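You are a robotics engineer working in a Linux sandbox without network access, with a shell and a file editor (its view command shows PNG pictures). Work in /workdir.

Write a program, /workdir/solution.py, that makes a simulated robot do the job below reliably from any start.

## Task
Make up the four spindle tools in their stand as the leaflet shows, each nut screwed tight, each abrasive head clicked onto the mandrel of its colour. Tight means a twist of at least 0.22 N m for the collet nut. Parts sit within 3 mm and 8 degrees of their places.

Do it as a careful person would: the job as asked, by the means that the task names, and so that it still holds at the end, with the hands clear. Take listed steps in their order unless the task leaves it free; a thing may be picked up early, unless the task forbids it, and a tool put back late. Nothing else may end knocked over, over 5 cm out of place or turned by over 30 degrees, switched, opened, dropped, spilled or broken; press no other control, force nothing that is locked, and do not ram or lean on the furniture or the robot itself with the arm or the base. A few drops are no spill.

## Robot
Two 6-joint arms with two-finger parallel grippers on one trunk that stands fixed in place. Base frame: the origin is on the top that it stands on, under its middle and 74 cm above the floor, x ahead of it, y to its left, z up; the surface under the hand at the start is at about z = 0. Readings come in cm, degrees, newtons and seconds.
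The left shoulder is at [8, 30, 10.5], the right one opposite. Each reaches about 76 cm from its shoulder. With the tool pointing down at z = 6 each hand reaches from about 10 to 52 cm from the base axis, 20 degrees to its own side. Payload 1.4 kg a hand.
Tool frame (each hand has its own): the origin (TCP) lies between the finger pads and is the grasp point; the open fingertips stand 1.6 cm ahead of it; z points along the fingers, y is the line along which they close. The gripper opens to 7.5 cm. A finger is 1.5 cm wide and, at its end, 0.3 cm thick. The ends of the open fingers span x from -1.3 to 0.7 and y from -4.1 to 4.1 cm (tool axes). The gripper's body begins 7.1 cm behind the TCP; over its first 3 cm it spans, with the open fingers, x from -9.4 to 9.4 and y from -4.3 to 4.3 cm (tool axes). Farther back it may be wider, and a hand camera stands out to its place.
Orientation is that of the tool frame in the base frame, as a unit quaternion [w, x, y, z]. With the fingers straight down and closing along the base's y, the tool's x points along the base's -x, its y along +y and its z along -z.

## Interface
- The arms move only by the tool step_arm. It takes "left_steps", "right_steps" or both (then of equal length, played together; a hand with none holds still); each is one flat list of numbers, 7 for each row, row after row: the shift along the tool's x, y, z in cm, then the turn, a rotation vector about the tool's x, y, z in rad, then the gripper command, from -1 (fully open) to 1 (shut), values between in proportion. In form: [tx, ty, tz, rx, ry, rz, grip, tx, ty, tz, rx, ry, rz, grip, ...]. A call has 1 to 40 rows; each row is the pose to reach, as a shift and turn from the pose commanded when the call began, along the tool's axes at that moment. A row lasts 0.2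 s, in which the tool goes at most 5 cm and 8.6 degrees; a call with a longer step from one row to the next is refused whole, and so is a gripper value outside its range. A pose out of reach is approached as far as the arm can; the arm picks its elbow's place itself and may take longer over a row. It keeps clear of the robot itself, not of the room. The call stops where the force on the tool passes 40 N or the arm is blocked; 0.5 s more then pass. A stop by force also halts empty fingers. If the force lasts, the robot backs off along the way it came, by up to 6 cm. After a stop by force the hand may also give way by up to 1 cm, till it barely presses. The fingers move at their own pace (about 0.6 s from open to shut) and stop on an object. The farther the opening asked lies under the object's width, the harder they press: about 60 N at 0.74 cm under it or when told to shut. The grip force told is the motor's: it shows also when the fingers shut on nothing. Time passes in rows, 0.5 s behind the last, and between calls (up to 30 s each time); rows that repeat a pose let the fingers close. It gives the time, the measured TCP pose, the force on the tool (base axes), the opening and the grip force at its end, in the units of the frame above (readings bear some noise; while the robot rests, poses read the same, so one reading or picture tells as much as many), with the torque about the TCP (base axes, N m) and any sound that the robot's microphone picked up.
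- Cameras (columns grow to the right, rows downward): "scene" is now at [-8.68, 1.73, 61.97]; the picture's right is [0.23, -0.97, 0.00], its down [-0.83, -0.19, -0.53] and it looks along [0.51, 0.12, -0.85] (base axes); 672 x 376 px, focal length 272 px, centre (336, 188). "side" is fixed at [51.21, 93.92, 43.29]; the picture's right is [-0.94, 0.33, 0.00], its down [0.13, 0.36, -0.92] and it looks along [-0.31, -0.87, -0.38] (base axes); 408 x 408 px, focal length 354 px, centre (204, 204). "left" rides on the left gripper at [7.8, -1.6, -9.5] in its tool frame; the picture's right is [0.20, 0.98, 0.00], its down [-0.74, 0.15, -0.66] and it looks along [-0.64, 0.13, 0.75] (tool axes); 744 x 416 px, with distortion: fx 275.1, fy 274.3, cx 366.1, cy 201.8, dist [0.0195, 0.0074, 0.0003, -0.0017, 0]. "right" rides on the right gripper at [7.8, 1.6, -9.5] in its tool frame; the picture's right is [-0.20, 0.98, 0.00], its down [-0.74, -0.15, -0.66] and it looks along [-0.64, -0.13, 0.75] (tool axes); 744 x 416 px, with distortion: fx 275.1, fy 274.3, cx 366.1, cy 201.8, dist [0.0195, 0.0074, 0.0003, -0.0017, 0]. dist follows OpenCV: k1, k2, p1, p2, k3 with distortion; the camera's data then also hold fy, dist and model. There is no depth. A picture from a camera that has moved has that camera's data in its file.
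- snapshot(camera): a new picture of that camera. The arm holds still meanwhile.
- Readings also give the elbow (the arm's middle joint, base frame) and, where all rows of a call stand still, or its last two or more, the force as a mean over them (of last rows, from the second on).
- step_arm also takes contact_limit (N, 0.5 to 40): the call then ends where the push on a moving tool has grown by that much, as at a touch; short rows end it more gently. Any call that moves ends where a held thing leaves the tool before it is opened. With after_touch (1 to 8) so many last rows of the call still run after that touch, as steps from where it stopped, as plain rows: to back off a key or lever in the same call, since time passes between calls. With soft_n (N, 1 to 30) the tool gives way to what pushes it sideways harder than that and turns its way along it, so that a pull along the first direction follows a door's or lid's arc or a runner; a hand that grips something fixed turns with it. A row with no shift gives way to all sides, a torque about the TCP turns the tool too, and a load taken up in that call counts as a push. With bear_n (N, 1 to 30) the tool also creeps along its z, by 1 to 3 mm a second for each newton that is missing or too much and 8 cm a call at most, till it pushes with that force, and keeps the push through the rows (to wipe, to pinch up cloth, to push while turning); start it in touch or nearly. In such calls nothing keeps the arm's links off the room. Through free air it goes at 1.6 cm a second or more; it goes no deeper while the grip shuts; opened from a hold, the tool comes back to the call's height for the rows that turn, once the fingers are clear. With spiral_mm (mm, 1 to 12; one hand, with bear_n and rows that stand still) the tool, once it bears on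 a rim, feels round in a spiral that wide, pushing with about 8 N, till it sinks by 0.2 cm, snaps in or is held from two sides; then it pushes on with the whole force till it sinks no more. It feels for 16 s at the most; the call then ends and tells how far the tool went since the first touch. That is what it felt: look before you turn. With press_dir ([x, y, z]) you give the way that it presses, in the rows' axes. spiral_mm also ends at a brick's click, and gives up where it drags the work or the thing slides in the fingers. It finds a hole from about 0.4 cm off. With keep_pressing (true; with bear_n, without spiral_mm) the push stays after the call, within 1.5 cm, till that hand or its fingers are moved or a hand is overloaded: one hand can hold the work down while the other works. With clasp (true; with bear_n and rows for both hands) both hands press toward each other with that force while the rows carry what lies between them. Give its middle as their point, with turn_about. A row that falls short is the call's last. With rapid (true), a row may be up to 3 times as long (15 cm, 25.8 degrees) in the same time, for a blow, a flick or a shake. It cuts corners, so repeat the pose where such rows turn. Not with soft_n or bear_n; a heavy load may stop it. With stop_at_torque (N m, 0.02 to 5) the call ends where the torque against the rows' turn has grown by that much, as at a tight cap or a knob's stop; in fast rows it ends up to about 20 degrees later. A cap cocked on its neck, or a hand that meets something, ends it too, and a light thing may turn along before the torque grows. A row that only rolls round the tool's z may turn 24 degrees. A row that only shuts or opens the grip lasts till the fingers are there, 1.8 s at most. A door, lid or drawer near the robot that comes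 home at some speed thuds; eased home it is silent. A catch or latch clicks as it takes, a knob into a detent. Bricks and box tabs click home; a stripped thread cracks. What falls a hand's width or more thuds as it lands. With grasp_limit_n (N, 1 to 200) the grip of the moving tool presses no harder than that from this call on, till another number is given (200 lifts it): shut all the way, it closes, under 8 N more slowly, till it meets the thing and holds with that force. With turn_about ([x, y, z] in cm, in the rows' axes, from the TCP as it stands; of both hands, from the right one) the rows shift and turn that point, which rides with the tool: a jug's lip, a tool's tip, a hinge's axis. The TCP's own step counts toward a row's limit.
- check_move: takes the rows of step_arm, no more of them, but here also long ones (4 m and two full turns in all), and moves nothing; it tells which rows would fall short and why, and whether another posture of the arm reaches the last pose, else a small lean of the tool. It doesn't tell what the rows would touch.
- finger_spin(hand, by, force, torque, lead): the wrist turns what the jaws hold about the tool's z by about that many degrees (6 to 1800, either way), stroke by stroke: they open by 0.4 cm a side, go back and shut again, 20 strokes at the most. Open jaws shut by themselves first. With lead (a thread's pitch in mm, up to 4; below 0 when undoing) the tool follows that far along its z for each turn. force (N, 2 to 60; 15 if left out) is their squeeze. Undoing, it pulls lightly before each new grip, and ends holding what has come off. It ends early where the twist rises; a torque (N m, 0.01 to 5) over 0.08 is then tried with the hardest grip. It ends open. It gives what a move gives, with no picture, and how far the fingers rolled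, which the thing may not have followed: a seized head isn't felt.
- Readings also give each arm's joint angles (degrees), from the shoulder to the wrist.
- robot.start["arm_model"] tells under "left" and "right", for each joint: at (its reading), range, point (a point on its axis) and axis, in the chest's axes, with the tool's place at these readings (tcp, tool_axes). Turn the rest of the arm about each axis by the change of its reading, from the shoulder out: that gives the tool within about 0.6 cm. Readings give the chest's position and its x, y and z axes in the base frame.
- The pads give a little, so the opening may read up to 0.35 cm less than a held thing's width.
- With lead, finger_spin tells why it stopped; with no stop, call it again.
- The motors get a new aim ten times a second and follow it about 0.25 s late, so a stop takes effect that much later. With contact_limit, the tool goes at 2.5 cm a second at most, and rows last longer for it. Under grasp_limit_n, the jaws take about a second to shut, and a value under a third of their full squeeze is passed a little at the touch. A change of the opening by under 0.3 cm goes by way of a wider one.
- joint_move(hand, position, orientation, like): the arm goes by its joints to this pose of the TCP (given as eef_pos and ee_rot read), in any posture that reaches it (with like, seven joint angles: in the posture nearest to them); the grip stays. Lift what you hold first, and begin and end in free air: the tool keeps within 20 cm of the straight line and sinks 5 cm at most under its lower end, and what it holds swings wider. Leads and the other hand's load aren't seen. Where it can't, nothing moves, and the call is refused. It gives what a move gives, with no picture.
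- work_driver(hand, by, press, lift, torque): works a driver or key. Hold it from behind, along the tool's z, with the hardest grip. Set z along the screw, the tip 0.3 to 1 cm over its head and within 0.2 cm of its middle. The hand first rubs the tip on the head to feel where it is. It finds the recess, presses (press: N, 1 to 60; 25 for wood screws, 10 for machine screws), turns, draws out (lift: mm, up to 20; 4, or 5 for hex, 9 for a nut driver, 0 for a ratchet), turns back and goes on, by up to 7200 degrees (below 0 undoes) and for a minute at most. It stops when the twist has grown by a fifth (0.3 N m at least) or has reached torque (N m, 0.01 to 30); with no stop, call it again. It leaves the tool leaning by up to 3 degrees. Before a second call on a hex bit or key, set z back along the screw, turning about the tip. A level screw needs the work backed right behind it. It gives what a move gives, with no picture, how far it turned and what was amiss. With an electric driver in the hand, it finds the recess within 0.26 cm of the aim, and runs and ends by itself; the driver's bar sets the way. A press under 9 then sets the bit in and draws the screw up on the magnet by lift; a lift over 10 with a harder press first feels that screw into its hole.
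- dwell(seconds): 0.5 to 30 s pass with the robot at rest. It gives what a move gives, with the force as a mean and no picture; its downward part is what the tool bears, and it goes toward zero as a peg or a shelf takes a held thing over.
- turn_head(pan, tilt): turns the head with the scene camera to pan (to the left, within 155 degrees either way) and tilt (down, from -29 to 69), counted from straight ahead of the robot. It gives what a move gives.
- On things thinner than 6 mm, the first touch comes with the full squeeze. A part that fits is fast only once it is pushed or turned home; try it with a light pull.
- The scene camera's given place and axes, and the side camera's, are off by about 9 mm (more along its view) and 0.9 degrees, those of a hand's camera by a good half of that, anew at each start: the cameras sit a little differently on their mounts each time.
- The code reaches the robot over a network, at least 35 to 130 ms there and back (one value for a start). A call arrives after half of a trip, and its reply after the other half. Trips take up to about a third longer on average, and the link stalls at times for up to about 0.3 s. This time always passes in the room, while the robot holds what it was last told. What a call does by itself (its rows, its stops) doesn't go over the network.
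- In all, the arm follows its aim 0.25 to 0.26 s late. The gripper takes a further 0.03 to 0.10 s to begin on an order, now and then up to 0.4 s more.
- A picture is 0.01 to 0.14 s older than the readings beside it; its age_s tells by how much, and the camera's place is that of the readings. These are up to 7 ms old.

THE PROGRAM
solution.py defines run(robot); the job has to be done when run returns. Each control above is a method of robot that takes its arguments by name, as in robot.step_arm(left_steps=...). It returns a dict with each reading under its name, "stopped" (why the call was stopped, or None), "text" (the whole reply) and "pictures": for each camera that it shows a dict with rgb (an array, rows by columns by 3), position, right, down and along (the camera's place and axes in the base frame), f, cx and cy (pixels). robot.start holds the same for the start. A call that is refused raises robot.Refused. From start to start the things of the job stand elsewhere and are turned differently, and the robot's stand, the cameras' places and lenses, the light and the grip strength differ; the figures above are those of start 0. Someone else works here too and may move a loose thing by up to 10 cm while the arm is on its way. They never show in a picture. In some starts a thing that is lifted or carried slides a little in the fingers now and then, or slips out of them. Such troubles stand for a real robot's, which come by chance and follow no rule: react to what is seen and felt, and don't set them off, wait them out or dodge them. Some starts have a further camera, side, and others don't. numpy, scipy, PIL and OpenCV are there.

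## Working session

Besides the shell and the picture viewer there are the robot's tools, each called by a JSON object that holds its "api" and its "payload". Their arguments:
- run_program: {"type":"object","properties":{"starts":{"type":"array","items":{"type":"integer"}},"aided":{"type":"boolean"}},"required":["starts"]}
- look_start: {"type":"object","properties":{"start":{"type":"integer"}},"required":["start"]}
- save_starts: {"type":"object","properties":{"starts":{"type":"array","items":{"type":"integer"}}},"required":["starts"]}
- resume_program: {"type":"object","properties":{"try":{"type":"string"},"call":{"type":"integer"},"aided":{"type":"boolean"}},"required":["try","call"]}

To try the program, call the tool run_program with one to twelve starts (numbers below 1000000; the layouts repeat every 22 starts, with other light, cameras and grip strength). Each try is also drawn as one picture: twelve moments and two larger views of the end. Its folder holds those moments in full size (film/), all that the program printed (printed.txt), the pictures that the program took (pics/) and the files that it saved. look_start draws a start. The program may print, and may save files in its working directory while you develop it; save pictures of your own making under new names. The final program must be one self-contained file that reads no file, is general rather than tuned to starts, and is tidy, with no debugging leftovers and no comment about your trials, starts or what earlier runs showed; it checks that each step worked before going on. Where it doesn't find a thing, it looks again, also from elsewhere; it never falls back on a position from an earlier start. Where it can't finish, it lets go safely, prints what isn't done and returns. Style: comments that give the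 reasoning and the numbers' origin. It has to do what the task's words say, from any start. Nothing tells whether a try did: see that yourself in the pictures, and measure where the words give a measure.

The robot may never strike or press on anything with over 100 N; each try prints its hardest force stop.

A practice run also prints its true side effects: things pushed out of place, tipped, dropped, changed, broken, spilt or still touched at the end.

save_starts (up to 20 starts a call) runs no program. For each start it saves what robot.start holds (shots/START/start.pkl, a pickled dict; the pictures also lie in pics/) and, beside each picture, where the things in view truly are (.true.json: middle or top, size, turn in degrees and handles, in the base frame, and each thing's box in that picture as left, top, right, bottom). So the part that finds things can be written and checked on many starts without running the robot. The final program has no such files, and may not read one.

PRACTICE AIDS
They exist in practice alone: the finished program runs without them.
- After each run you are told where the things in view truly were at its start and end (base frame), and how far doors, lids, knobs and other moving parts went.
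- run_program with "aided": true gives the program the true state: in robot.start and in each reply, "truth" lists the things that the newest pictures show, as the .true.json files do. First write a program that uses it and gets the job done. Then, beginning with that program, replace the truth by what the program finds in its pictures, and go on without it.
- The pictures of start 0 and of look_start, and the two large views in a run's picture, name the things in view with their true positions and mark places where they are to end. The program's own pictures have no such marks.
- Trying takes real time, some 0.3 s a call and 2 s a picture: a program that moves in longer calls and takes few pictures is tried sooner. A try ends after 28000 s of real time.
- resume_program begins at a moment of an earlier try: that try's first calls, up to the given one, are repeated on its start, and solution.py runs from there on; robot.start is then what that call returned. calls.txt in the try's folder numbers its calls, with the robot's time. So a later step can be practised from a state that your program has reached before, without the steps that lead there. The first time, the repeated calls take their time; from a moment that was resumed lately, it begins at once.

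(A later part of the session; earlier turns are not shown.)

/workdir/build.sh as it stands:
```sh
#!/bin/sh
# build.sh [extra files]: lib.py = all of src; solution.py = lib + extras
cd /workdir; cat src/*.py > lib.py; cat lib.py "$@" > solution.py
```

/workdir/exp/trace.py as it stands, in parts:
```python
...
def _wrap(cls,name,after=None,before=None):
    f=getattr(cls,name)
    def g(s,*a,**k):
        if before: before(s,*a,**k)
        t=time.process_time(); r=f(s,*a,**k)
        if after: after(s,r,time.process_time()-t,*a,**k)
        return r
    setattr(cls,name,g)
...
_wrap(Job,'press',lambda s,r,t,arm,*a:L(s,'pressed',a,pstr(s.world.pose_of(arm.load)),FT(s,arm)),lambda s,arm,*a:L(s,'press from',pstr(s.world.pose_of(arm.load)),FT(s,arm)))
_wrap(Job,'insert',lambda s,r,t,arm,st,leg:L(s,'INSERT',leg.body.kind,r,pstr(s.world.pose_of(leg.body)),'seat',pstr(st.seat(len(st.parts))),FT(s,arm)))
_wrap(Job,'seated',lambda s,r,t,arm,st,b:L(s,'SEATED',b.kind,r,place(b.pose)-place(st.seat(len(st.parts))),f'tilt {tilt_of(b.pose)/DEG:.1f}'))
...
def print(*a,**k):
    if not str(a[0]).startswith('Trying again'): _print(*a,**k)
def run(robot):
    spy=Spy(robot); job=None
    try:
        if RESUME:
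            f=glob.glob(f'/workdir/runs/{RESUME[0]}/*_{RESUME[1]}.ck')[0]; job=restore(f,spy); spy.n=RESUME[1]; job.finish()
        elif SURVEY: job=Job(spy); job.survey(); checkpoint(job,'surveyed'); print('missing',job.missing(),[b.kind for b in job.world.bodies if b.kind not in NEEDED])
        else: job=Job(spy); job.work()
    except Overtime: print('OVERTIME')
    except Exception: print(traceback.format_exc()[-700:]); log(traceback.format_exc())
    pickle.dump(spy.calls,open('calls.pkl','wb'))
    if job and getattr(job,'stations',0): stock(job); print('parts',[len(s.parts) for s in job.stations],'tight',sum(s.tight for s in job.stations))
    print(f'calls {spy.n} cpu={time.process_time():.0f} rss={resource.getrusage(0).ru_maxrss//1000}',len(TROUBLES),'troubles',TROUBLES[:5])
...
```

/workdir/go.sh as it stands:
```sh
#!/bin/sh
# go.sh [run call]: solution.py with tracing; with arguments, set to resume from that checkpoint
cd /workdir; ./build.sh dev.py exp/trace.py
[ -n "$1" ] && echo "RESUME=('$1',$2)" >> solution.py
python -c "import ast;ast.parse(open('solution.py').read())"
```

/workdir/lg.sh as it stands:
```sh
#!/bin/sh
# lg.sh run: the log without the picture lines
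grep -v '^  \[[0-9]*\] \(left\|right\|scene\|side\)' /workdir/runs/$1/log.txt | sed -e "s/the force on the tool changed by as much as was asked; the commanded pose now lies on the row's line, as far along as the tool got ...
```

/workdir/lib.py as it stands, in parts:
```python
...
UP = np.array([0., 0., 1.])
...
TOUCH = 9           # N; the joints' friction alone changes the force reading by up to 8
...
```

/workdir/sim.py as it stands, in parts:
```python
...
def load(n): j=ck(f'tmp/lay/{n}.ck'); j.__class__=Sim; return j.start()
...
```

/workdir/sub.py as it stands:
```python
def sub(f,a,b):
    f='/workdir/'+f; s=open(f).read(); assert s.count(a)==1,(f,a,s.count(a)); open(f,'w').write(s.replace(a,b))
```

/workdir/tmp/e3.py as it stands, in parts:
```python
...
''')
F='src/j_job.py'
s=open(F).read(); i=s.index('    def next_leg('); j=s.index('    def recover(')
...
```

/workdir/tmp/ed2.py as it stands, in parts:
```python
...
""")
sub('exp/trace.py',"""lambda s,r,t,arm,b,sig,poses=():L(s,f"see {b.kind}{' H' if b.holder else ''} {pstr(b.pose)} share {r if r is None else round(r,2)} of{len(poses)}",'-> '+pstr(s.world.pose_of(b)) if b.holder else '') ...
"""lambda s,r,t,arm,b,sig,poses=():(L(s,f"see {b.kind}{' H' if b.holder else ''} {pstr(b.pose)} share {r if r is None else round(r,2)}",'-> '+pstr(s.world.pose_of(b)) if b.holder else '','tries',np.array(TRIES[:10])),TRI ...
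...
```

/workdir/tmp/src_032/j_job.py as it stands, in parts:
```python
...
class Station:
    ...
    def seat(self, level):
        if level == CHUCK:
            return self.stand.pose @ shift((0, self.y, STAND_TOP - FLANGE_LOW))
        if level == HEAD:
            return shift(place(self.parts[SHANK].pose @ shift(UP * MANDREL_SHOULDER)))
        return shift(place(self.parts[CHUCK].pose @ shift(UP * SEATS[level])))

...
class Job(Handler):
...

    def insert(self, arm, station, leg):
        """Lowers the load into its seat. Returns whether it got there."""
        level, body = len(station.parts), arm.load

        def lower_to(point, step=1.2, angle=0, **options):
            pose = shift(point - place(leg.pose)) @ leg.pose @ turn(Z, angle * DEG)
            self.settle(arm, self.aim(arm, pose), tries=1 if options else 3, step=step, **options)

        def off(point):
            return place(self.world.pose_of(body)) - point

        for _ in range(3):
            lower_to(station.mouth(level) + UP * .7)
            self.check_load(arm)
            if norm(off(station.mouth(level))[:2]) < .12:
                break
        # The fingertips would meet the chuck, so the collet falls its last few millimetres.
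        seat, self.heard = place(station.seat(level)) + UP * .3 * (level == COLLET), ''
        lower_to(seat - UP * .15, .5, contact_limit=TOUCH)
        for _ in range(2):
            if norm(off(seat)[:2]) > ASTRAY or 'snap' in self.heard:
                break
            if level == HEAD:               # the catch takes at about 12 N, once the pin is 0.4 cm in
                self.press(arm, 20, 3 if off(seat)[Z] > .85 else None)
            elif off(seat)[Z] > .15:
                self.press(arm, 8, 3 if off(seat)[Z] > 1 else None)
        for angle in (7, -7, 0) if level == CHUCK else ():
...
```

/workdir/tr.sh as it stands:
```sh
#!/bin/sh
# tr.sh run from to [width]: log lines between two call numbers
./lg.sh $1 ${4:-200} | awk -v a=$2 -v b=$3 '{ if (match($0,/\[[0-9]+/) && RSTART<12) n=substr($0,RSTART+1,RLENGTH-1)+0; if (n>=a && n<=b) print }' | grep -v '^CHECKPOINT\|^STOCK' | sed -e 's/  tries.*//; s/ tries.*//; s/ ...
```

{"api": "run_program", "payload": {"starts": [67,68,69,70,71,72,74,81]}}

```text
start 67: the program ran to its end; ended at 1590 s after 824 calls; force stops 0; side effects: none; picture: runs/033_start67/film.png
truly, at the start (base frame, cm): collet chuck middle [22.0, -21.7, 4.8], turned -40.0 degrees; spring collet middle [56.9, 1.0, 1.7], turned 47.0 degrees; router bit middle [32.5, -59.3, 4.9], turned -90.0 degrees; collet chuck middle [44.6, -19.7, 4.8], turned -56.0 degrees; spring collet middle [33.2, -8.7, 1.1], turned -61.0 degrees; red mandrel middle [32.5, -50.3, 4.6], turned -90.0 degrees; collet chuck middle [51.0, 3.7, 4.8], turned 70.0 degrees; spring collet middle [28.5, 14.5, 1.7], turned -48.0 degrees; blue mandrel middle [32.5, -63.8, 4.6], turned -90.0 degrees; collet chuck middle [37.5, 20.9, 4.8],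 turned 13.0 degrees; spring collet middle [17.1, -9.3, 1.7], turned 154.0 degrees; yellow mandrel middle [32.5, -54.8, 4.6], turned -90.0 degrees; collet nut middle [7.1, -58.1, 1.2], turned 55.0 degrees; collet nut middle [28.5, -72.1, 1.2], turned -135.0 degrees; flap wheel middle [41.3, -28.8, 1.9], turned -174.0 degrees; collet nut middle [15.1, -49.5, 1.2], turned -116.0 degrees
truly, at the end (base frame, cm): collet chuck middle [33.0, -38.2, 6.2], turned -93.0 degrees; router bit middle [33.0, -16.6, 12.1], turned -11.0 degrees; collet chuck middle [33.0, -31.0, 6.2], turned -93.0 degrees; spring collet middle [33.1, -31.0, 10.5], turned -78.0 degrees; collet chuck middle [33.0, -16.6, 6.2], turned 87.0 degrees; collet chuck middle [33.0, -23.9, 6.2], turned -93.0 degrees; spring collet middle [33.0, -38.3, 10.5], turned 84.0 degrees; yellow mandrel middle [33.1, -38.3, 11.8], turned -68.0 degrees; collet nut middle [33.0, -31.0, 11.3], turned 145.0 degrees; collet nut middle [33.0, -38.2, 11.3], turned -93.0 degrees; flap wheel middle [32.9, -23.9, 16.7], turned -68.0 degrees; collet nut middle [33.0, -23.9, 11.3], turned -8.0 degrees; felt bob middle [33.0, -31.1, 17.3], turned -121.0 degrees; collet nut middle [33.0, -16.6, 11.3], turned -51.0 degrees; disc pad middle [33.2, -38.3, 16.3], turned -14.0 degrees
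parts [4, 5, 5, 5] tight 4
calls 824 cpu=181 rss=389 5 troubles ['108:the chuck would not go in', '202:lose collet', '202:the collet is not where it was', '204:lose collet', '204:the collet is not where it was']

start 68: the program ran to its end; ended at 1490 s after 735 calls; force stops 0; side effects: none; picture: runs/033_start68/film.png
truly, at the start (base frame, cm): collet chuck middle [56.7, 29.9, 4.8], turned -16.0 degrees; spring collet middle [12.4, 21.9, 1.7], turned 5.0 degrees; router bit middle [32.5, -39.3, 4.9], turned -90.0 degrees; collet chuck middle [25.6, -17.4, 4.8], turned 63.0 degrees; spring collet middle [34.9, 31.0, 1.7], turned 93.0 degrees; red mandrel middle [32.5, -30.3, 4.6], turned -90.0 degrees; collet chuck middle [38.9, -9.0, 4.8], turned 110.0 degrees; spring collet middle [44.9, -7.2, 1.7], turned 62.0 degrees; blue mandrel middle [32.5, -43.8, 4.6], turned -90.0 degrees; collet chuck middle [20.8, -3.4, 4.8], turned 52.0 degrees; spring collet middle [11.1, -1.5, 1.7], turned -138.0 degrees; yellow mandrel middle [32.5, -34.8, 4.6], turned -90.0 degrees; collet nut middle [24.7, -34.9, 1.2], turned -133.0 degrees; collet nut middle [48.1, -38.3, 1.2], turned 71.0 degrees; flap wheel middle [19.0, -53.3, 1.9], turned 98.0 degrees; collet nut middle [37.4, -53.0, 1.2], turned -145.0 degrees
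truly, at the end (base frame, cm): collet chuck middle [33.0, 3.3, 6.2], turned -93.0 degrees; spring collet middle [33.0, -3.9, 10.5], turned 178.0 degrees; router bit middle [33.0, 3.3, 12.1], turned 6.0 degrees; collet chuck middle [33.0, -18.2, 6.2], turned 87.0 degrees; red mandrel middle [33.0, -3.9, 11.8], turned -57.0 degrees; collet chuck middle [33.0, -11.0, 6.2], turned 87.0 degrees; spring collet middle [33.0, -18.2, 10.5], turned 14.0 degrees; blue mandrel middle [33.0, -11.1, 11.8], turned -35.0 degrees; collet chuck middle [33.0, -3.8, 6.2], turned 87.0 degrees; spring collet middle [33.0, -11.1, 10.5], turned 165.0 degrees; yellow mandrel middle [33.0, -18.2, 11.8], turned -62.0 degrees; collet nut middle [33.0, 3.3, 11.3], turned -24.0 degrees; collet nut middle [33.0, -3.8, 11.3], turned 121.0 degrees; flap wheel middle [32.9, -3.9, 16.7], turned 168.0 degrees; collet nut middle [33.0, -18.2, 11.3], turned -94.0 degrees; felt bob middle [32.9, -11.1, 17.3], turned 145.0 degrees
parts [4, 5, 5, 5] tight 4
calls 735 cpu=158 rss=338 1 troubles ['685:the felt bob has swung too far in the fingers']

start 69: the program ran to its end; ended at 1544 s after 750 calls; force stops 0; side effects: none; picture: runs/033_start69/film.png
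truly, at the start (base frame, cm): collet chuck middle [18.3, 35.9, 2.3], turned 89.0 degrees; spring collet middle [39.3, 27.4, 1.7], turned 107.0 degrees; router bit middle [32.5, -19.3, 4.9], turned -90.0 degrees; collet chuck middle [13.5, 42.1, 4.8], turned -66.0 degrees; spring collet middle [40.2, 52.0, 1.7], turned 134.0 degrees; red mandrel middle [32.5, -10.3, 4.6], turned -90.0 degrees; collet chuck middle [24.1, 22.5, 4.8], turned 7.0 degrees; spring collet middle [14.6, 52.1, 1.7], turned -147.0 degrees; blue mandrel middle [32.5, -23.8, 4.6], turned -90.0 degrees; collet chuck middle [42.7, 21.5, 4.8], turned 61.0 degrees; spring collet middle [13.4, 7.2, 1.7], turned 147.0 degrees; yellow mandrel middle [32.5, -14.8, 4.6], turned -90.0 degrees; collet nut middle [54.8, -15.0, 1.2], turned -178.0 degrees; collet nut middle [43.6, -3.6, 1.2], turned 95.0 degrees; flap wheel middle [45.2, 13.4, 1.9], turned 72.0 degrees; collet nut middle [40.7, -36.9, 1.2], turned 9.0 degrees
truly, at the end (base frame, cm): collet chuck middle [33.0, 16.2, 6.2], turned -93.0 degrees; spring collet middle [33.0, 8.9, 10.5], turned 67.0 degrees; router bit middle [33.0, 23.3, 12.1], turned -19.0 degrees; collet chuck middle [33.0, 23.3, 6.2], turned -93.0 degrees; spring collet middle [33.0, 16.2, 10.5], turned 63.0 degrees; red mandrel middle [33.0, 16.2, 11.8], turned -53.0 degrees; collet chuck middle [33.0, 8.9, 6.2], turned -93.0 degrees; spring collet middle [33.0, 23.3, 10.5], turned 140.0 degrees; blue mandrel middle [33.0, 8.9, 11.8], turned -30.0 degrees; collet chuck middle [33.0, 1.7, 6.2], turned 87.0 degrees; yellow mandrel middle [33.0, 1.7, 11.8], turned -72.0 degrees; collet nut middle [33.0, 8.9, 11.3], turned -117.0 degrees; collet nut middle [33.0, 23.3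, 11.3], turned 63.0 degrees; flap wheel middle [32.9, 16.2, 16.7], turned 108.0 degrees; collet nut middle [33.0, 1.7, 11.3], turned 91.0 degrees; felt bob middle [33.0, 8.8, 17.3], turned 79.0 degrees
parts [4, 5, 5, 5] tight 4
calls 750 cpu=170 rss=392 0 troubles []

start 70: the program ran to its end; ended at 1550 s after 805 calls; force stops 0; side effects: none; picture: runs/033_start70/film.png
truly, at the start (base frame, cm): collet chuck middle [51.7, 33.1, 4.8], turned -110.0 degrees; spring collet middle [24.6, 26.0, 1.7], turned -162.0 degrees; router bit middle [32.5, -9.3, 4.9], turned -90.0 degrees; collet chuck middle [30.9, 66.2, 4.8], turned 16.0 degrees; spring collet middle [23.3, 66.8, 1.7], turned -113.0 degrees; red mandrel middle [32.5, -0.3, 4.6], turned -90.0 degrees; collet chuck middle [43.5, 22.3, 4.8], turned -133.0 degrees; spring collet middle [46.8, 56.6, 1.7], turned -88.0 degrees; blue mandrel middle [32.5, -13.8, 4.6], turned -90.0 degrees; collet chuck middle [32.9, 40.3, 4.5], turned 113.0 degrees; spring collet middle [8.9, 44.5, 1.7], turned -15.0 degrees; yellow mandrel middle [32.5, -4.8, 4.6], turned -90.0 degrees; collet nut middle [27.6, 15.5, 1.2], turned 131.0 degrees; collet nut middle [46.9, 3.0, 1.2], turned -3.0 degrees; flap wheel middle [13.9, 16.6, 1.9], turned 19.0 degrees; collet nut middle [45.9, -21.9, 1.2], turned -69.0 degrees
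truly, at the end (base frame, cm): collet chuck middle [33.0, 19.0, 6.2], turned -93.0 degrees; spring collet middle [33.0, 11.8, 10.5], turned -129.0 degrees; router bit middle [33.1, 33.3, 12.1], turned -33.0 degrees; collet chuck middle [33.0, 33.4, 6.2], turned -93.0 degrees; spring collet middle [33.0, 33.3, 10.5], turned -174.0 degrees; red mandrel middle [33.0, 26.2, 11.8], turned -58.0 degrees; collet chuck middle [33.0, 11.8, 6.2], turned -93.0 degrees; spring collet middle [33.0, 26.2, 10.5], turned -120.0 degrees; blue mandrel middle [32.9, 19.0, 11.8], turned -45.0 degrees; collet chuck middle [33.0, 26.2, 6.2], turned -93.0 degrees; spring collet middle [33.0, 18.9, 10.5], turned -142.0 degrees; yellow mandrel middle [33.0, 11.8, 11.8], turned -70.0 degrees; collet nut middle [33.0, 33.4, 11.3], turned 117.0 degrees; collet nut middle [33.0, 26.2, 11.3], turned -10.0 degrees; flap wheel middle [32.9, 26.2, 16.7], turned 22.0 degrees; collet nut middle [33.0, 11.8, 11.3], turned 5.0 degrees
parts [4, 5, 5, 5] tight 4
calls 805 cpu=161 rss=341 2 troubles ['122:the chuck slipped out of the fingers', '122:lose chuck']

start 71: the program ran to its end; ended at 1452 s after 725 calls; force stops 0; side effects: none; picture: runs/033_start71/film.png
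truly, at the start (base frame, cm): collet chuck middle [49.2, -10.0, 4.8], turned 168.0 degrees; spring collet middle [50.8, 19.7, 1.7], turned -100.0 degrees; router bit middle [32.5, -49.3, 4.9], turned -90.0 degrees; collet chuck middle [20.8, -13.6, 4.8], turned -139.0 degrees; spring collet middle [39.6, -1.2, 1.7], turned 167.0 degrees; red mandrel middle [32.5, -40.3, 4.6], turned -90.0 degrees; collet chuck middle [30.3, 27.9, 1.9], turned 173.0 degrees; spring collet middle [12.8, 1.3, 1.7], turned 107.0 degrees; blue mandrel middle [32.5, -53.8, 4.6], turned -90.0 degrees; collet chuck middle [39.8, -10.7, 4.8], turned 90.0 degrees; spring collet middle [24.2, 16.0, 2.5], turned -28.0 degrees; yellow mandrel middle [32.5, -44.8, 4.6], turned -90.0 degrees; collet nut middle [21.3, -5.3, 1.2], turned 174.0 degrees; collet nut middle [7.0, -53.0, 1.2], turned -142.0 degrees; flap wheel middle [39.2, -17.5, 1.9], turned -69.0 degrees; collet nut middle [51.7, -49.0, 1.2], turned 32.0 degrees
truly, at the end (base frame, cm): collet chuck middle [33.0, -13.8, 6.2], turned 87.0 degrees; spring collet middle [33.0, -6.7, 10.5], turned -141.0 degrees; router bit middle [33.0, -6.7, 12.1], turned -14.0 degrees; collet chuck middle [33.0, -28.3, 6.2], turned 87.0 degrees; spring collet middle [33.0, -28.3, 10.5], turned 144.0 degrees; red mandrel middle [33.0, -13.9, 11.8], turned -34.0 degrees; collet chuck middle [33.0, -6.7, 6.2], turned 87.0 degrees; spring collet middle [33.1, -21.1, 10.5], turned 37.0 degrees; blue mandrel middle [33.1, -21.1, 11.8], turned -35.0 degrees; collet chuck middle [33.0, -21.0, 6.2], turned 87.0 degrees; spring collet middle [33.0, -13.8, 10.5], turned -72.0 degrees; yellow mandrel middle [33.0, -28.3, 11.8], turned -62.0 degrees;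 collet nut middle [33.0, -6.7, 11.3], turned 137.0 degrees; collet nut middle [33.0, -28.3, 11.3], turned -15.0 degrees; flap wheel middle [33.0, -13.9, 16.7], turned -46.0 degrees; collet nut middle [33.0, -21.0, 11.3], turned 52.0 degrees
parts [4, 5, 5, 5] tight 4
calls 725 cpu=146 rss=338 4 troubles ['682:lose felt bob', '682:the felt bob is not where it was', '684:lose felt bob', '684:the felt bob is not where it was']

start 72: the program ran to its end; ended at 1470 s after 714 calls; force stops 0; side effects: none; picture: runs/033_start72/film.png
truly, at the start (base frame, cm): collet chuck middle [24.8, 17.9, 4.8], turned 79.0 degrees; spring collet middle [39.3, 43.8, 1.7], turned -127.0 degrees; router bit middle [32.5, -29.3, 4.9], turned -90.0 degrees; collet chuck middle [49.5, 23.5, 4.8], turned -158.0 degrees; spring collet middle [48.7, 34.1, 1.7], turned -151.0 degrees; red mandrel middle [32.5, -20.3, 4.6], turned -90.0 degrees; collet chuck middle [41.7, 17.8, 4.8], turned 25.0 degrees; spring collet middle [26.7, 8.6, 1.7], turned 175.0 degrees; blue mandrel middle [32.5, -33.8, 4.6], turned -90.0 degrees; collet chuck middle [12.2, 12.2, 4.8], turned 150.0 degrees; spring collet middle [45.9, 41.8, 1.7], turned -64.0 degrees; yellow mandrel middle [32.5, -24.8, 4.6], turned -90.0 degrees; collet nut middle [17.6, -12.7, 1.2], turned -30.0 degrees; collet nut middle [26.3, 0.9, 1.2], turned -58.0 degrees; flap wheel middle [45.3, -6.9, 1.9], turned -8.0 degrees; collet nut middle [23.5, -24.8, 1.2], turned 34.0 degrees
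truly, at the end (base frame, cm): collet chuck middle [33.0, 6.1, 6.2], turned 87.0 degrees; spring collet middle [33.0, 13.3, 10.5], turned 174.0 degrees; router bit middle [33.0, 13.3, 12.1], turned -7.0 degrees; collet chuck middle [33.0, 13.4, 6.2], turned 87.0 degrees; red mandrel middle [33.0, 6.2, 11.8], turned -84.0 degrees; collet chuck middle [33.0, -1.1, 6.2], turned -93.0 degrees; spring collet middle [33.0, -8.3, 10.5], turned 123.0 degrees; blue mandrel middle [33.1, -1.1, 11.8], turned -30.0 degrees; collet chuck middle [33.0, -8.2, 6.2], turned 87.0 degrees; yellow mandrel middle [33.0, -8.3, 11.8], turned -71.0 degrees; collet nut middle [33.0, 6.1, 11.3], turned 3.0 degrees; collet nut middle [33.0, 13.4, 11.3], turned -101.0 degrees; flap wheel middle [32.9, 6.2, 16.7], turned 8.0 degrees; collet nut middle [33.0, -1.1, 11.3], turned 111.0 degrees; felt bob middle [33.0, -1.2, 17.3], turned 17.0 degrees; collet nut middle [33.0, -8.2, 11.3], turned -166.0 degrees
parts [4, 5, 5, 5] tight 4
calls 714 cpu=153 rss=337 0 troubles []

start 74: the program ran to its end; ended at 1485 s after 766 calls; force stops 0; side effects: none; picture: runs/033_start74/film.png
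truly, at the start (base frame, cm): collet chuck middle [13.0, 55.2, 4.8], turned -67.0 degrees; spring collet middle [13.4, 43.1, 1.7], turned 156.0 degrees; router bit middle [32.5, -14.3, 4.9], turned -90.0 degrees; collet chuck middle [23.8, 22.4, 4.8], turned 161.0 degrees; spring collet middle [50.5, 45.6, 1.7], turned -42.0 degrees; red mandrel middle [32.5, -5.3, 4.6], turned -90.0 degrees; collet chuck middle [43.6, 56.3, 4.8], turned -97.0 degrees; spring collet middle [28.0, 28.1, 1.7], turned 108.0 degrees; blue mandrel middle [32.5, -18.8, 4.6], turned -90.0 degrees; collet chuck middle [38.7, 24.3, 4.8], turned 105.0 degrees; spring collet middle [13.5, 16.5, 1.7], turned -84.0 degrees; yellow mandrel middle [32.5, -9.8, 4.6], turned -90.0 degrees; collet nut middle [52.8, -14.3, 1.2], turned 122.0 degrees; collet nut middle [38.7, 15.7, 1.2], turned -43.0 degrees; flap wheel middle [23.7, 12.2, 1.9], turned 58.0 degrees; collet nut middle [16.2, -15.1, 1.2], turned 77.0 degrees
truly, at the end (base frame, cm): collet chuck middle [33.0, 21.1, 6.2], turned -93.0 degrees; spring collet middle [33.0, 21.2, 10.5], turned 109.0 degrees; router bit middle [33.0, 28.3, 12.1], turned -46.0 degrees; collet chuck middle [33.0, 6.7, 6.2], turned 87.0 degrees; spring collet middle [33.0, 28.3, 10.5], turned -27.0 degrees; collet chuck middle [33.0, 28.3, 6.2], turned -93.0 degrees; spring collet middle [33.0, 14.0, 10.5], turned 99.0 degrees; blue mandrel middle [33.0, 14.0, 11.8], turned -56.0 degrees; collet chuck middle [33.0, 14.0, 6.2], turned 87.0 degrees; spring collet middle [33.0, 6.8, 10.5], turned -21.0 degrees; yellow mandrel middle [33.0, 6.8, 11.8], turned -74.0 degrees; collet nut middle [33.0, 21.1, 11.3], turned -180.0 degrees; collet nut middle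 [33.0, 28.3, 11.3], turned 15.0 degrees; flap wheel middle [33.0, 21.2, 16.7], turned 122.0 degrees; collet nut middle [33.0, 14.0, 11.3], turned 85.0 degrees; felt bob middle [33.0, 13.9, 17.4], turned 46.0 degrees
parts [4, 5, 5, 5] tight 4
calls 766 cpu=165 rss=340 7 troubles ['134:lose chuck', '134:the chuck is not where it was', '162:lose collet', '162:the collet is not where it was', '599:lose felt bob']

start 81: the program ran to its end; ended at 1554 s after 737 calls; force stops 0; side effects: none; picture: runs/033_start81/film.png
truly, at the start (base frame, cm): collet chuck middle [44.0, 15.7, 4.8], turned 72.0 degrees; spring collet middle [48.4, 29.8, 1.7], turned 109.0 degrees; router bit middle [27.5, -29.3, 4.9], turned -90.0 degrees; collet chuck middle [10.8, 5.2, 4.8], turned -70.0 degrees; spring collet middle [26.4, 43.2, 1.7], turned 126.0 degrees; red mandrel middle [27.5, -20.3, 4.6], turned -90.0 degrees; collet chuck middle [16.1, 34.0, 4.8], turned -75.0 degrees; spring collet middle [19.6, 45.3, 1.7], turned 113.0 degrees; blue mandrel middle [27.5, -33.8, 4.6], turned -90.0 degrees; collet chuck middle [19.6, 23.2, 5.6], turned -176.0 degrees; spring collet middle [28.4, 19.5, 2.1], turned 3.0 degrees; yellow mandrel middle [27.5, -24.8, 4.6], turned -90.0 degrees; collet nut middle [39.7, -11.5, 1.2], turned 166.0 degrees; collet nut middle [5.2, -11.4, 1.2], turned 31.0 degrees; flap wheel middle [45.0, -25.0, 1.9], turned 70.0 degrees; collet nut middle [25.9, -50.2, 1.2], turned 81.0 degrees
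truly, at the end (base frame, cm): collet chuck middle [28.0, -1.0, 6.2], turned 87.0 degrees; spring collet middle [28.0, -1.0, 10.5], turned 54.0 degrees; router bit middle [28.1, 13.3, 12.1], turned -65.0 degrees; collet chuck middle [28.0, -8.2, 6.2], turned -93.0 degrees; spring collet middle [28.0, 6.1, 10.5], turned 49.0 degrees; red mandrel middle [28.0, 6.1, 11.8], turned -62.0 degrees; collet chuck middle [28.0, 13.4, 6.2], turned -93.0 degrees; spring collet middle [28.0, 13.4, 10.5], turned 4.0 degrees; blue mandrel middle [28.0, -1.0, 11.8], turned -18.0 degrees; collet chuck middle [28.0, 6.1, 6.2], turned 87.0 degrees; spring collet middle [28.0, -8.2, 10.5], turned 32.0 degrees; yellow mandrel middle [28.0, -8.2, 11.8], turned -68.0 degrees; collet nut middle [28.0, -1.0, 11.3], turned -140.0 degrees; collet nut middle [28.0, 6.1, 11.3], turned 65.0 degrees; flap wheel middle [28.0, 6.0, 16.7], turned 67.0 degrees; collet nut middle [28.0, -8.2, 11.3], turned 177.0 degrees
parts [4, 5, 5, 5] tight 4
calls 737 cpu=164 rss=340 3 troubles ['98:the chuck is not in its place', '673:lose flap wheel', '673:the flap wheel is not where it was']
```

```bash
cd /workdir && rm -rf tmp/src_033 && cp -r src tmp/src_033 && ls runs/033_start74 | grep -v '\.jpg\|\.ck' ; ls runs/033_start74/film; for s in 67 68 69 70 71 72 74 81; do echo == $s; grep -h 'TROUBLE\|LOSE' runs/033_start$s/log.txt | cut -c1-110; done
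```

```text
calls.pkl
calls.txt
film
film.png
log.txt
pics
printed.txt
solution.py
00_0s.png
01_32s.png
02_83s.png
03_128s.png
04_231s.png
05_335s.png
06_516s.png
07_708s.png
08_876s.png
09_1024s.png
10_1267s.png
11_1485s.png
== 67
TROUBLE [108] the chuck would not go in
[202 t400] LOSE collet (28.46,14.50,-0.00) t0.0 y-102.7
TROUBLE [202] the collet is not where it was
[204 t405] LOSE collet (33.16,11.35,0.00) t0.0 y-47.0
TROUBLE [204] the collet is not where it was
== 68
TROUBLE [685] the felt bob has swung too far in the fingers
== 69
== 70
TROUBLE [122] the chuck slipped out of the fingers
[122 t276] LOSE chuck (51.81,33.13,3.17) t0.4 y-20.2
== 71
[682 t1381] LOSE felt bob (15.02,-20.11,-0.00) t0.0 y0.0
TROUBLE [682] the felt bob is not where it was
[684 t1388] LOSE felt bob (16.17,-14.78,0.00) t0.0 y-0.0
TROUBLE [684] the felt bob is not where it was
== 72
== 74
[134 t264] LOSE chuck (23.87,22.53,-0.00) t0.1 y71.8
TROUBLE [134] the chuck is not where it was
[162 t320] LOSE collet (50.57,45.76,0.00) t0.1 y64.3
TROUBLE [162] the collet is not where it was
[599 t1129] LOSE felt bob (53.62,-20.67,0.00) t0.1 y0.0
[599 t1129] LOSE nut (52.95,-14.33,0.01) t0.5 y-123.5
TROUBLE [599] the nut is not where it was
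== 81
TROUBLE [98] the chuck is not in its place
[673 t1452] LOSE flap wheel (44.89,-25.08,-0.03) t0.0 y105.0
TROUBLE [673] the flap wheel is not where it was
```

View /workdir/runs/033_start74/film.png

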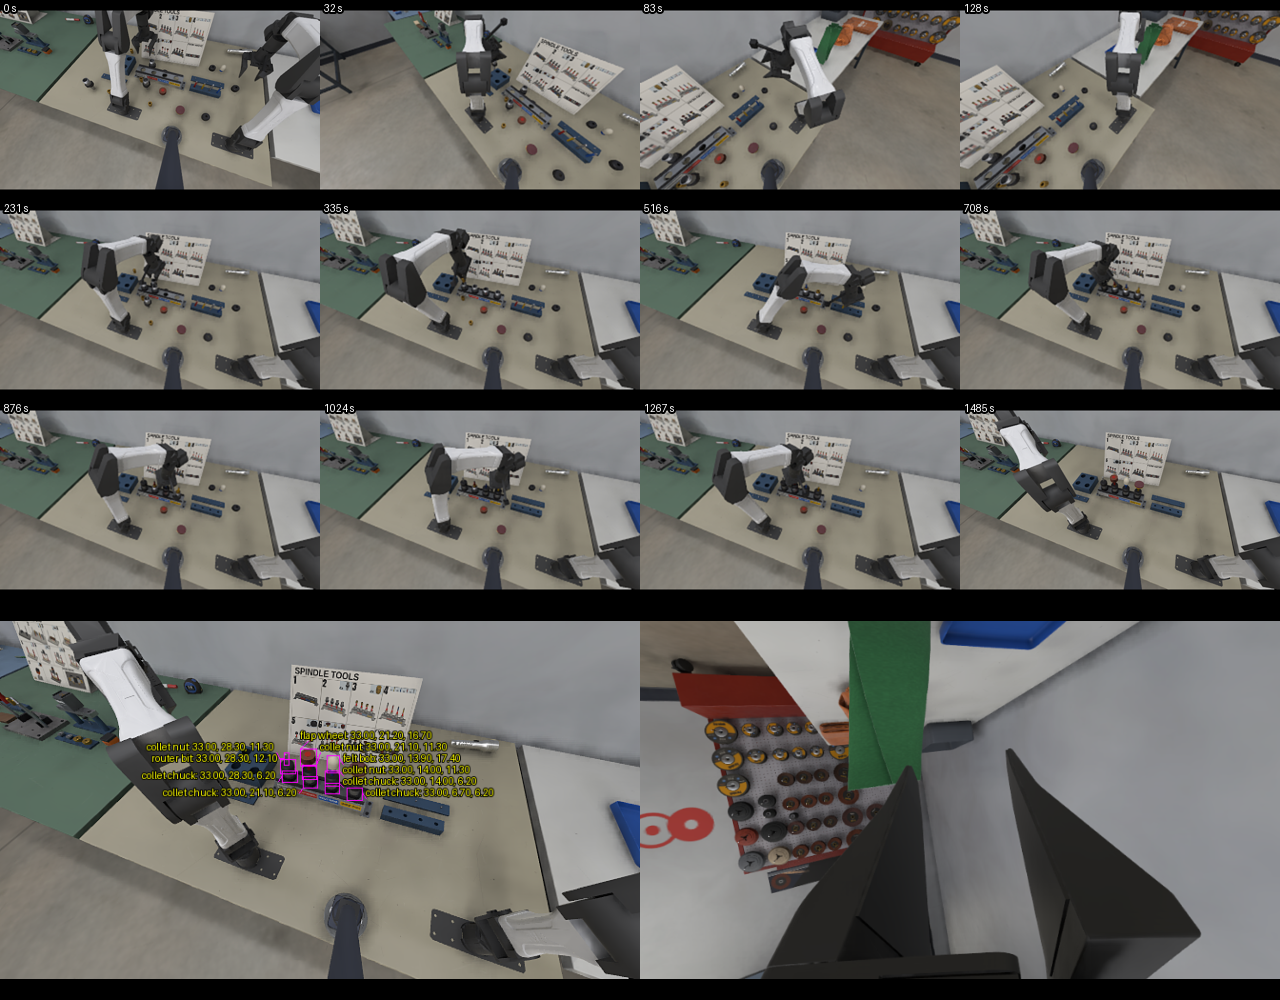

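```bash
cd /workdir && python - <<'EOF'
import pickle
for s in (67,68,69,70,71,72,74,81):
    c=pickle.load(open(f'runs/033_start{s}/calls.pkl','rb'))
    h=[(n,l) for n,x in enumerate(c) if x[0]!='snapshot' and isinstance(x[2],dict) for l in x[2]['text'].split('\n') if l.startswith('heard')]
    print(s,[(n,l[7:40]) for n,l in h])
EOF
grep -n 'felt bob' runs/033_start74/log.txt | grep 'INSERT\|SEATED' | cut -c1-220; echo; ./tr.sh 033_start67 85 125 190; echo; ./tr.sh 033_start81 67 112 190
```

```text
67 [(777, 'snap'), (798, 'snap'), (819, 'snap')]
68 [(670, 'snap'), (708, 'snap'), (730, 'snap')]
69 [(698, 'snap'), (719, 'snap'), (745, 'snap')]
70 [(754, 'snap'), (779, 'snap'), (800, 'snap')]
71 [(674, 'snap'), (700, 'snap'), (720, 'snap')]
72 [(666, 'snap'), (689, 'snap'), (709, 'snap')]
74 [(720, 'snap'), (740, 'snap'), (761, 'snap')]
81 [(691, 'snap'), (711, 'snap'), (732, 'snap')]
534:[762 t1473] INSERT felt bob True (33.36,14.55,14.72) t3.9 y49.6 seat (33.15,13.97,14.77) t0.0 y0.0 w2.99 F[2.4, 3.3, 8.5] T[-0.12, 0.08, -0.01]
537:[765 t1476] SEATED felt bob True [-0.03  0.01  0.01] tilt 1.4

[86 t237] see chuck H (5.33,0.01,6.77) t139.6 y105.3 share 0.97 -> (33.28,-15.17,7.42) t3.0 y0.8
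[90 t240] see chuck H (5.38,0.02,6.71) t139.2 y105.4 share 0.96 -> (32.84,-16.82,6.66) t0.2 y-0.3
[92 t242] see chuck H (5.41,0.03,6.70) t139.0 y105.4 share 0.94 -> (32.87,-16.75,6.66) t0.4 y-0.3
[94 t244] see chuck H (5.41,0.03,6.70) t139.0 y105.4 share 0.95 -> (33.04,-16.73,6.68) t0.2 y-0.1
  [95] step_arm {'contact_limit': 9} stopped in row 2 (left hand): TOUCH ["stopped in row 2 (left hand): TOUCH"]
[95 t245] INSERT chuck False (32.51,-15.73,5.88) t2.5 y-0.1 seat (32.99,-16.77,1.35) t0.0 y-0.0 w3.13 F[-4.1, 6.6, -7.5] T[-0.06, -0.03, 0.0]
[100 t249] see chuck H (5.41,0.03,6.70) t139.0 y105.5 share 0.97 -> (33.07,-16.76,6.70) t0.2 y0.1
  [101] step_arm {'contact_limit': 9} stopped in row 2 (left hand): TOUCH ["stopped in row 2 (left hand): TOUCH"]
[101 t250] INSERT chuck False (32.51,-15.78,5.87) t2.2 y0.1 seat (32.99,-16.77,1.35) t0.0 y-0.0 w3.11 F[-3.5, 4.6, -6.8] T[-0.04, -0.05, 0.0]
[106 t254] see chuck H (5.40,0.02,6.71) t139.2 y105.5 share 0.96 -> (33.07,-16.76,6.83) t0.2 y0.1
  [107] step_arm {'contact_limit': 9} stopped in row 2 (left hand): TOUCH ["stopped in row 2 (left hand): TOUCH"]
[107 t255] INSERT chuck False (32.49,-15.73,5.95) t2.3 y0.3 seat (32.99,-16.77,1.35) t0.0 y-0.0 w3.11 F[-4.1, 6.7, -7.4] T[-0.06, -0.03, -0.03]
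TROUBLE [108] the chuck would not go in
[109 t260] SET DOWN (23.00,-13.57,0.00) t0.0 y10.0
[110 t260] see chuck H (5.37,-0.00,6.73) t139.4 y105.2 share 0.96 -> (23.04,-13.31,2.80) t0.1 y9.4
[114 t267] leg chuck (51.02,3.69,0.00) t0.0 y19.2 left lean40 cost 1.5 
[116 t271] see chuck (51.08,3.79,-0.00) t0.1 y160.9 share 0.87
[116 t271] leg chuck (51.08,3.79,-0.00) t0.1 y160.9 right lean40 cost 1.5 
[120 t287] see chuck (51.07,3.70,-0.00) t0.1 y159.6 share 0.89
[125 t294] took (5.30,0.00,6.74) t139.9 y57.1 w3.07 F[-5.3, -4.6, 0.1] T[0.09, -0.07, 0.02]

[70 t162] stock taken; missing {}
[70 t162] survey cpu 60
[70 t162] leg chuck (16.09,34.11,0.00) t0.0 y109.5 left lean16 cost 1.6 
[72 t196] see chuck (16.11,34.11,0.00) t0.1 y177.1 share 0.89
[72 t196] leg chuck (16.11,34.11,0.00) t0.1 y177.1 left lean16 cost 1.7 
[75 t203] see chuck (16.08,34.05,0.00) t0.0 y173.9 share 0.96
[80 t211] took (2.07,0.00,8.71) t164.4 y-10.6 w3.16 F[-0.7, 0.2, -0.2] T[0.01, 0.02, 0.01]
[82 t212] see chuck H (2.06,0.00,8.69) t164.3 y-10.6 share 0.87 -> (15.98,33.87,2.79) t0.4 y173.8
[84 t217] see chuck H (2.02,0.01,8.69) t164.6 y-10.6 share 0.77 -> (27.66,13.50,7.93) t0.1 y179.8
[88 t220] see chuck H (2.03,0.02,8.73) t164.3 y-10.6 share 0.79 -> (27.93,13.36,6.52) t0.4 y-180.0
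  [89] step_arm {'contact_limit': 9} stopped in row 11 (left hand): TOUCH ["stopped in row 11 (left hand): TOUCH"]
[89 t224] press from (28.02,13.33,2.02) t0.2 y-179.8 w3.13 F[-2.7, 2.2, -2.8] T[-0.06, -0.11, 0.0]
[90 t227] pressed (8, None) (27.99,13.31,1.98) t0.2 y-179.8 w3.13 F[-0.8, 1.2, 4.6] T[-0.01, 0.01, -0.02]
[90 t227] press from (27.99,13.31,1.98) t0.2 y-179.8 w3.13 F[-0.8, 1.2, 4.6] T[-0.01, 0.01, -0.02]
[91 t230] pressed (8, None) (27.98,13.24,1.95) t0.2 y-179.9 w3.13 F[1.3, -1.3, 9.4] T[0.08, 0.03, 0.01]
[93 t233] INSERT chuck True (28.03,13.39,1.58) t0.4 y175.3 seat (27.99,13.34,1.35) t0.0 y0.0 w3.13 F[-1.4, 0.9, 22.3] T[0.17, 0.01, 0.15]
[96 t237] see chuck (28.08,13.34,1.81) t0.4 y176.9 share 0.76
[98 t242] see chuck (28.12,13.35,1.96) t1.5 y177.0 share 0.8
[98 t242] SEATED chuck False [0.14 0.01 0.61] tilt 1.5
TROUBLE [98] the chuck is not in its place
[98 t242] leg chuck (28.12,13.35,1.96) t1.5 y177.0 left lean24 cost 1.2 
[100 t248] see chuck (28.36,13.30,1.97) t3.0 y-173.0 share 0.86
[100 t248] leg chuck (28.36,13.30,1.97) t3.0 y-173.0 left lean24 cost 1.1 
[102 t251] see chuck (28.41,13.30,1.96) t3.2 y-164.7 share 0.92
[106 t259] took (3.36,-0.00,8.06) t155.8 y-42.4 w3.13 F[-0.2, -0.1, 1.0] T[-0.03, -0.01, -0.01]
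[108 t261] see chuck H (3.31,0.00,8.05) t155.3 y-42.6 share 0.91 -> (27.74,13.72,7.31) t1.5 y-164.8
[110 t263] see chuck H (3.29,-0.00,8.04) t155.5 y-42.7 share 0.92 -> (28.05,13.39,7.78) t0.5 y-179.3
```

```bash
cd /workdir && grep -c 'INSERT' runs/0{29,31,32,33}_*/log.txt | awk -F: '{s+=$2} END {print s" inserts"}'; grep 'INSERT.*False' runs/0{28,29,31,32,33}_*/log.txt | sed 's#runs/##; s#/log.txt:# #; s/ seat / S/; s/ T\[.*//' | cut -c1-170; python - <<'EOF'
import pickle
c=pickle.load(open('/workdir/runs/033_start67/calls.pkl','rb'))
for n in (92,94):
    if c[n][0]!='snapshot': print(n,c[n][2]['text'][:900],'\n')
EOF
```

```text
614 inserts
028_start16 [245 t520] INSERT collet False (33.13,-24.05,10.01) t0.2 y-140.1 S(33.19,-24.03,8.82) t0.0 y0.0 w2.2 F[-1.9, -0.2, 8.5]
028_start16 [252 t530] INSERT collet False (33.05,-24.04,10.01) t0.3 y-140.1 S(33.19,-24.03,8.82) t0.0 y0.0 w2.2 F[-4.0, -0.9, 8.0]
028_start16 [258 t540] INSERT collet False (32.98,-23.99,10.02) t0.2 y-140.1 S(33.20,-24.03,8.82) t0.0 y0.0 w2.2 F[-4.8, -1.6, 7.3]
029_start23 [85 t204] INSERT chuck False (32.29,-15.64,5.96) t2.8 y-0.4 S(33.00,-16.67,1.35) t0.0 y-0.3 w3.12 F[-4.6, 7.2, -7.8]
029_start32 [84 t209] INSERT chuck False (35.65,22.85,2.49) t5.5 y-1.2 S(34.70,23.75,1.35) t0.0 y-0.4 w3.04 F[0.7, -0.2, 5.1]
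031_start118 [498 t1015] INSERT red mandrel False (33.81,21.98,11.66) t3.7 y50.2 S(33.10,21.13,7.63) t0.0 y0.0 w0.86 F[-2.8, -5.0, -0.1]
031_start125 [563 t1246] INSERT yellow mandrel False (28.05,-7.22,7.57) t9.6 y108.6 S(28.11,-8.27,7.62) t0.0 y0.0 w0.85 F[3.1, -0.7, 10.4]
033_start67 [95 t245] INSERT chuck False (32.51,-15.73,5.88) t2.5 y-0.1 S(32.99,-16.77,1.35) t0.0 y-0.0 w3.13 F[-4.1, 6.6, -7.5]
033_start67 [101 t250] INSERT chuck False (32.51,-15.78,5.87) t2.2 y0.1 S(32.99,-16.77,1.35) t0.0 y-0.0 w3.11 F[-3.5, 4.6, -6.8]
033_start67 [107 t255] INSERT chuck False (32.49,-15.73,5.95) t2.3 y0.3 S(32.99,-16.77,1.35) t0.0 y-0.0 w3.11 F[-4.1, 6.7, -7.4]
92 t: 243.5
left_eef_pos: [33.67, -16.72, 15.68]
left_ee_rot: [0.295, 0.571, 0.739, -0.202]
left_contact_force: [-0.2, -1.4, -5.7]
left_torque: [0.05, -0.03, 0.02]
left_gripper_width: 3.13
left_gripper_force: 60.1
left_joint angles: [57.5, 34.4, 0.0, 59.5, 45.1, 80.3, -14.2]
left_elbow: [15.11, 15.68, 32.29]
right_eef_pos: [23.84, -60.83, 29.0]
right_ee_rot: [0.4, 0.441, 0.768, -0.235]
right_contact_force: [0.7, 0.7, 0.1]
right_torque: [0.03, 0.06, 0.01]
right_gripper_width: 7.5
right_gripper_force: 0.1
right_joint angles: [-59.7, -14.6, 0.0, 94.3, 45.1, 90.5, -0.2]
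right_elbow: [3.7, -26.0, 36.09]
left joints allow a turn about the tool's z of: [100.0, -130.0]
chest position: [0.0, 0.0, 10.49]
chest axes: [[1.0, 0.0, -0.0001], [0.0, 1.0, 0.0], [0.0001, 0.0, 1.0]]
head pan, tilt: [-29.4, 56.0] 

94 t: 245.2
left_eef_pos: [33.29, -16.03, 14.86]
left_ee_rot: [0.277, 0.574, 0.746, -0.195]
left_contact_force: [-4.1, 6.6, -7.5]
left_torque: [-0.06, -0.03, 0.0]
left_gripper_width: 3.13
left_gripper_force: 59.9
left_joint angles: [57.5, 34.5, 0.0, 60.1, 46.8, 80.4, -14.3]
left_elbow: [15.11, 15.68, 32.29]
right_eef_pos: [23.82, -60.84, 29.0]
right_ee_rot: [0.399, 0.442, 0.768, -0.235]
right_contact_force: [0.6, -0.5, 0.4]
right_torque: [0.0, 0.01, -0.06]
right_gripper_width: 7.5
right_gripper_force: 0.0
right_joint angles: [-59.7, -14.6, 0.0, 94.3, 45.1, 90.6, -0.2]
right_elbow: [3.7, -26.0, 36.09]
left joints allow a turn about the tool's z of: [100.0, -130.0]
chest position: [0.0, 0.0, 10.49]
chest axes: [[1.0, 0.0, -0.0001], [0.0, 1.0, 0.0], [0.0001, 0.0, 1.0]]
head pan, tilt: [-29.4, 56.0]
stopped in row 2 (left hand): the force on the tool changed by as much as was asked; the command 
```

```bash
cd /workdir && export OMP_NUM_THREADS=1 && python - <<'EOF'
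from sub import sub
sub('src/j_job.py','''    def insert(self, arm, station, leg):
        """Lowers the load into its seat. Returns whether it got there."""''','''    def insert(self, arm, station, leg, touch):
        """Lowers the load into its seat, or to a touch of so many N. Returns whether it got there."""''')
sub('src/j_job.py','''lower_to(seat - UP * .15, .5, contact_limit=TOUCH)''','''lower_to(seat - UP * .15, .5, contact_limit=touch)''')
sub('src/j_job.py','''        for _ in range(3):
            if self.insert(arm, station, leg):
''','''        for touch in (TOUCH, 1.5 * TOUCH, 2 * TOUCH):       # at a long reach, friction may pass for a touch
            if self.insert(arm, station, leg, touch):
''')
sub('exp/trace.py',"_wrap(Job,'insert',lambda s,r,t,arm,st,leg:","_wrap(Job,'insert',lambda s,r,t,arm,st,leg,touch:")
EOF
grep -n "insert" sim.py dropsim.py exp/*.py | head; grep -n "CAP" dev.py; ls runs/033_start67/leg_*.ck | sed 's/.*leg_//; s/.ck//' | sort -n | head -4; awk 'length>110' src/*.py | wc -l; sed -n 66,72p runs/033_start67/calls.txt | cut -c1-120; ./tr.sh 033_start67 60 84 150 | head
```

```text
dropsim.py:12:    b=rng.choice(j.loose(st.kinds[level])); j.world.bodies.remove(b); j.world.bodies.insert(0,b); home=b.middle(); b.pose=shift((0,-500,0))
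exp/trace.py:33:_wrap(Job,'insert',lambda s,r,t,arm,st,leg,touch:L(s,'INSERT',leg.body.kind,r,pstr(s.world.pose_of(leg.body)),'seat',pstr(st.seat(len(st.parts))),FT(s,arm)))
8:CAP=2700
15:            if s.t>CAP or time.time()-s.t0>3*CAP: raise Overtime()
71
114
140
159
0
66 176.8 s step_arm
67 176.8 s snapshot
68 181.5 s step_arm
69 182.8 s turn_head
70 182.8 s snapshot
71 183.0 s snapshot
72 217.4 s step_arm
[71 t183] stock taken; missing {}
[71 t183] survey cpu 56
[71 t183] leg chuck (37.52,20.95,0.00) t0.0 y94.5 left lean40 cost 1.5 
[73 t217] see chuck (37.62,20.96,-0.00) t0.0 y103.2 share 0.98
[75 t220] see chuck (37.61,21.02,0.00) t0.0 y103.5 share 0.95
[75 t220] leg chuck (37.61,21.02,0.00) t0.0 y103.5 left lean40 cost 1.6 
[77 t223] see chuck (37.63,21.13,0.00) t0.1 y103.6 share 0.93
[82 t230] took (5.20,0.00,6.94) t140.2 y105.4 w3.13 F[2.3, -0.5, 1.8] T[-0.07, 0.08, -0.05]
[84 t231] see chuck H (5.26,0.01,6.85) t140.4 y105.4 share 0.97 -> (37.02,21.04,2.65) t1.4 y103.4
```

```bash
cd /workdir && export OMP_NUM_THREADS=1 && ./go.sh 033_start67 71 && echo "CAP=300" >> solution.py && python replay.py 033_start67 102 71 && grep -v '^  \[' tmp/replay/log.txt | grep INSERT | cut -c1-170; tail -3 solution.py
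```

```text
calls 71 cpu=0 rss=139 0 troubles []
RESUME=SURVEY=None
RESUME=('033_start67',71)
CAP=300
```

```bash
cd /workdir && export OMP_NUM_THREADS=1 && sed -i "s#f=glob.glob(f'/workdir/runs/{RESUME\[0\]}/\*_{RESUME\[1\]}.ck')\[0\]#f=min(glob.glob(f'/workdir/runs/{RESUME[0]}/*_{RESUME[1]}.ck'))#" exp/trace.py && ./go.sh 033_start67 71 && echo "CAP=300" >> solution.py && python replay.py 033_start67 102 71 && grep -v '^  \[' tmp/replay/log.txt | grep INSERT | cut -c1-170
```

```text
replayed
[95 t245] INSERT chuck False (32.51,-15.73,5.88) t2.5 y-0.1 seat (32.99,-16.77,1.35) t0.0 y-0.0 w3.13 F[-4.1, 6.6, -7.5] T[-0.06, -0.03, 0.0]
[101 t250] INSERT chuck False (32.51,-15.78,5.87) t2.2 y0.1 seat (32.99,-16.77,1.35) t0.0 y-0.0 w3.11 F[-3.5, 4.6, -6.8] T[-0.04, -0.05, 0.0]
```

{"api": "resume_program", "payload": {"try": "033_start67", "call": 71}}

```text
start 67: the program ran to its end; ended at 302 s after 82 calls; force stops 0; side effects: none; picture: runs/034_start67/film.png
truly, at the start (base frame, cm): collet chuck middle [22.0, -21.7, 4.8], turned -40.0 degrees; spring collet middle [56.9, 1.0, 1.7], turned 47.0 degrees; router bit middle [32.5, -59.3, 4.9], turned -90.0 degrees; collet chuck middle [44.6, -19.7, 4.8], turned -56.0 degrees; spring collet middle [33.2, -8.7, 1.1], turned -61.0 degrees; red mandrel middle [32.5, -50.3, 4.6], turned -90.0 degrees; collet chuck middle [51.0, 3.7, 4.8], turned 70.0 degrees; spring collet middle [28.5, 14.5, 1.7], turned -48.0 degrees; blue mandrel middle [32.5, -63.8, 4.6], turned -90.0 degrees; collet chuck middle [37.5, 20.9, 4.8], turned 13.0 degrees; spring collet middle [17.1, -9.3, 1.7], turned 154.0 degrees; yellow mandrel middle [32.5, -54.8, 4.6], turned -90.0 degrees; collet nut middle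 [7.1, -58.1, 1.2], turned 55.0 degrees; collet nut middle [28.5, -72.1, 1.2], turned -135.0 degrees; flap wheel middle [41.3, -28.8, 1.9], turned -174.0 degrees; collet nut middle [15.1, -49.5, 1.2], turned -116.0 degrees
truly, at the end (base frame, cm): collet chuck middle [22.0, -21.7, 4.8], turned -40.0 degrees; spring collet middle [56.9, 1.0, 1.7], turned 47.0 degrees; router bit middle [32.5, -59.3, 4.9], turned -90.0 degrees; collet chuck middle [32.9, -31.0, 6.2], turned -90.0 degrees; spring collet middle [33.2, -8.7, 1.1], turned -61.0 degrees; red mandrel middle [32.5, -50.3, 4.6], turned -90.0 degrees; collet chuck middle [33.0, -24.0, 6.2], turned 91.0 degrees; spring collet middle [28.5, 14.5, 1.7], turned -48.0 degrees; blue mandrel middle [32.5, -63.8, 4.6], turned -90.0 degrees; collet chuck middle [33.1, -16.8, 6.2], turned -90.0 degrees; spring collet middle [17.1, -9.3, 1.7], turned 154.0 degrees; yellow mandrel middle [32.5, -54.8, 4.6], turned -90.0 degrees; collet nut middle [7.1, -58.1, 1.2], turned 55.0 degrees; collet nut middle [28.5, -72.1, 1.2], turned -135.0 degrees; flap wheel middle [41.3, -28.8, 1.9], turned -174.0 degrees; collet nut middle [15.1, -49.5, 1.2], turned -116.0 degrees
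OVERTIME
parts [1, 1, 1, 0] tight 0
calls 153 cpu=23 rss=170 0 troubles []
```

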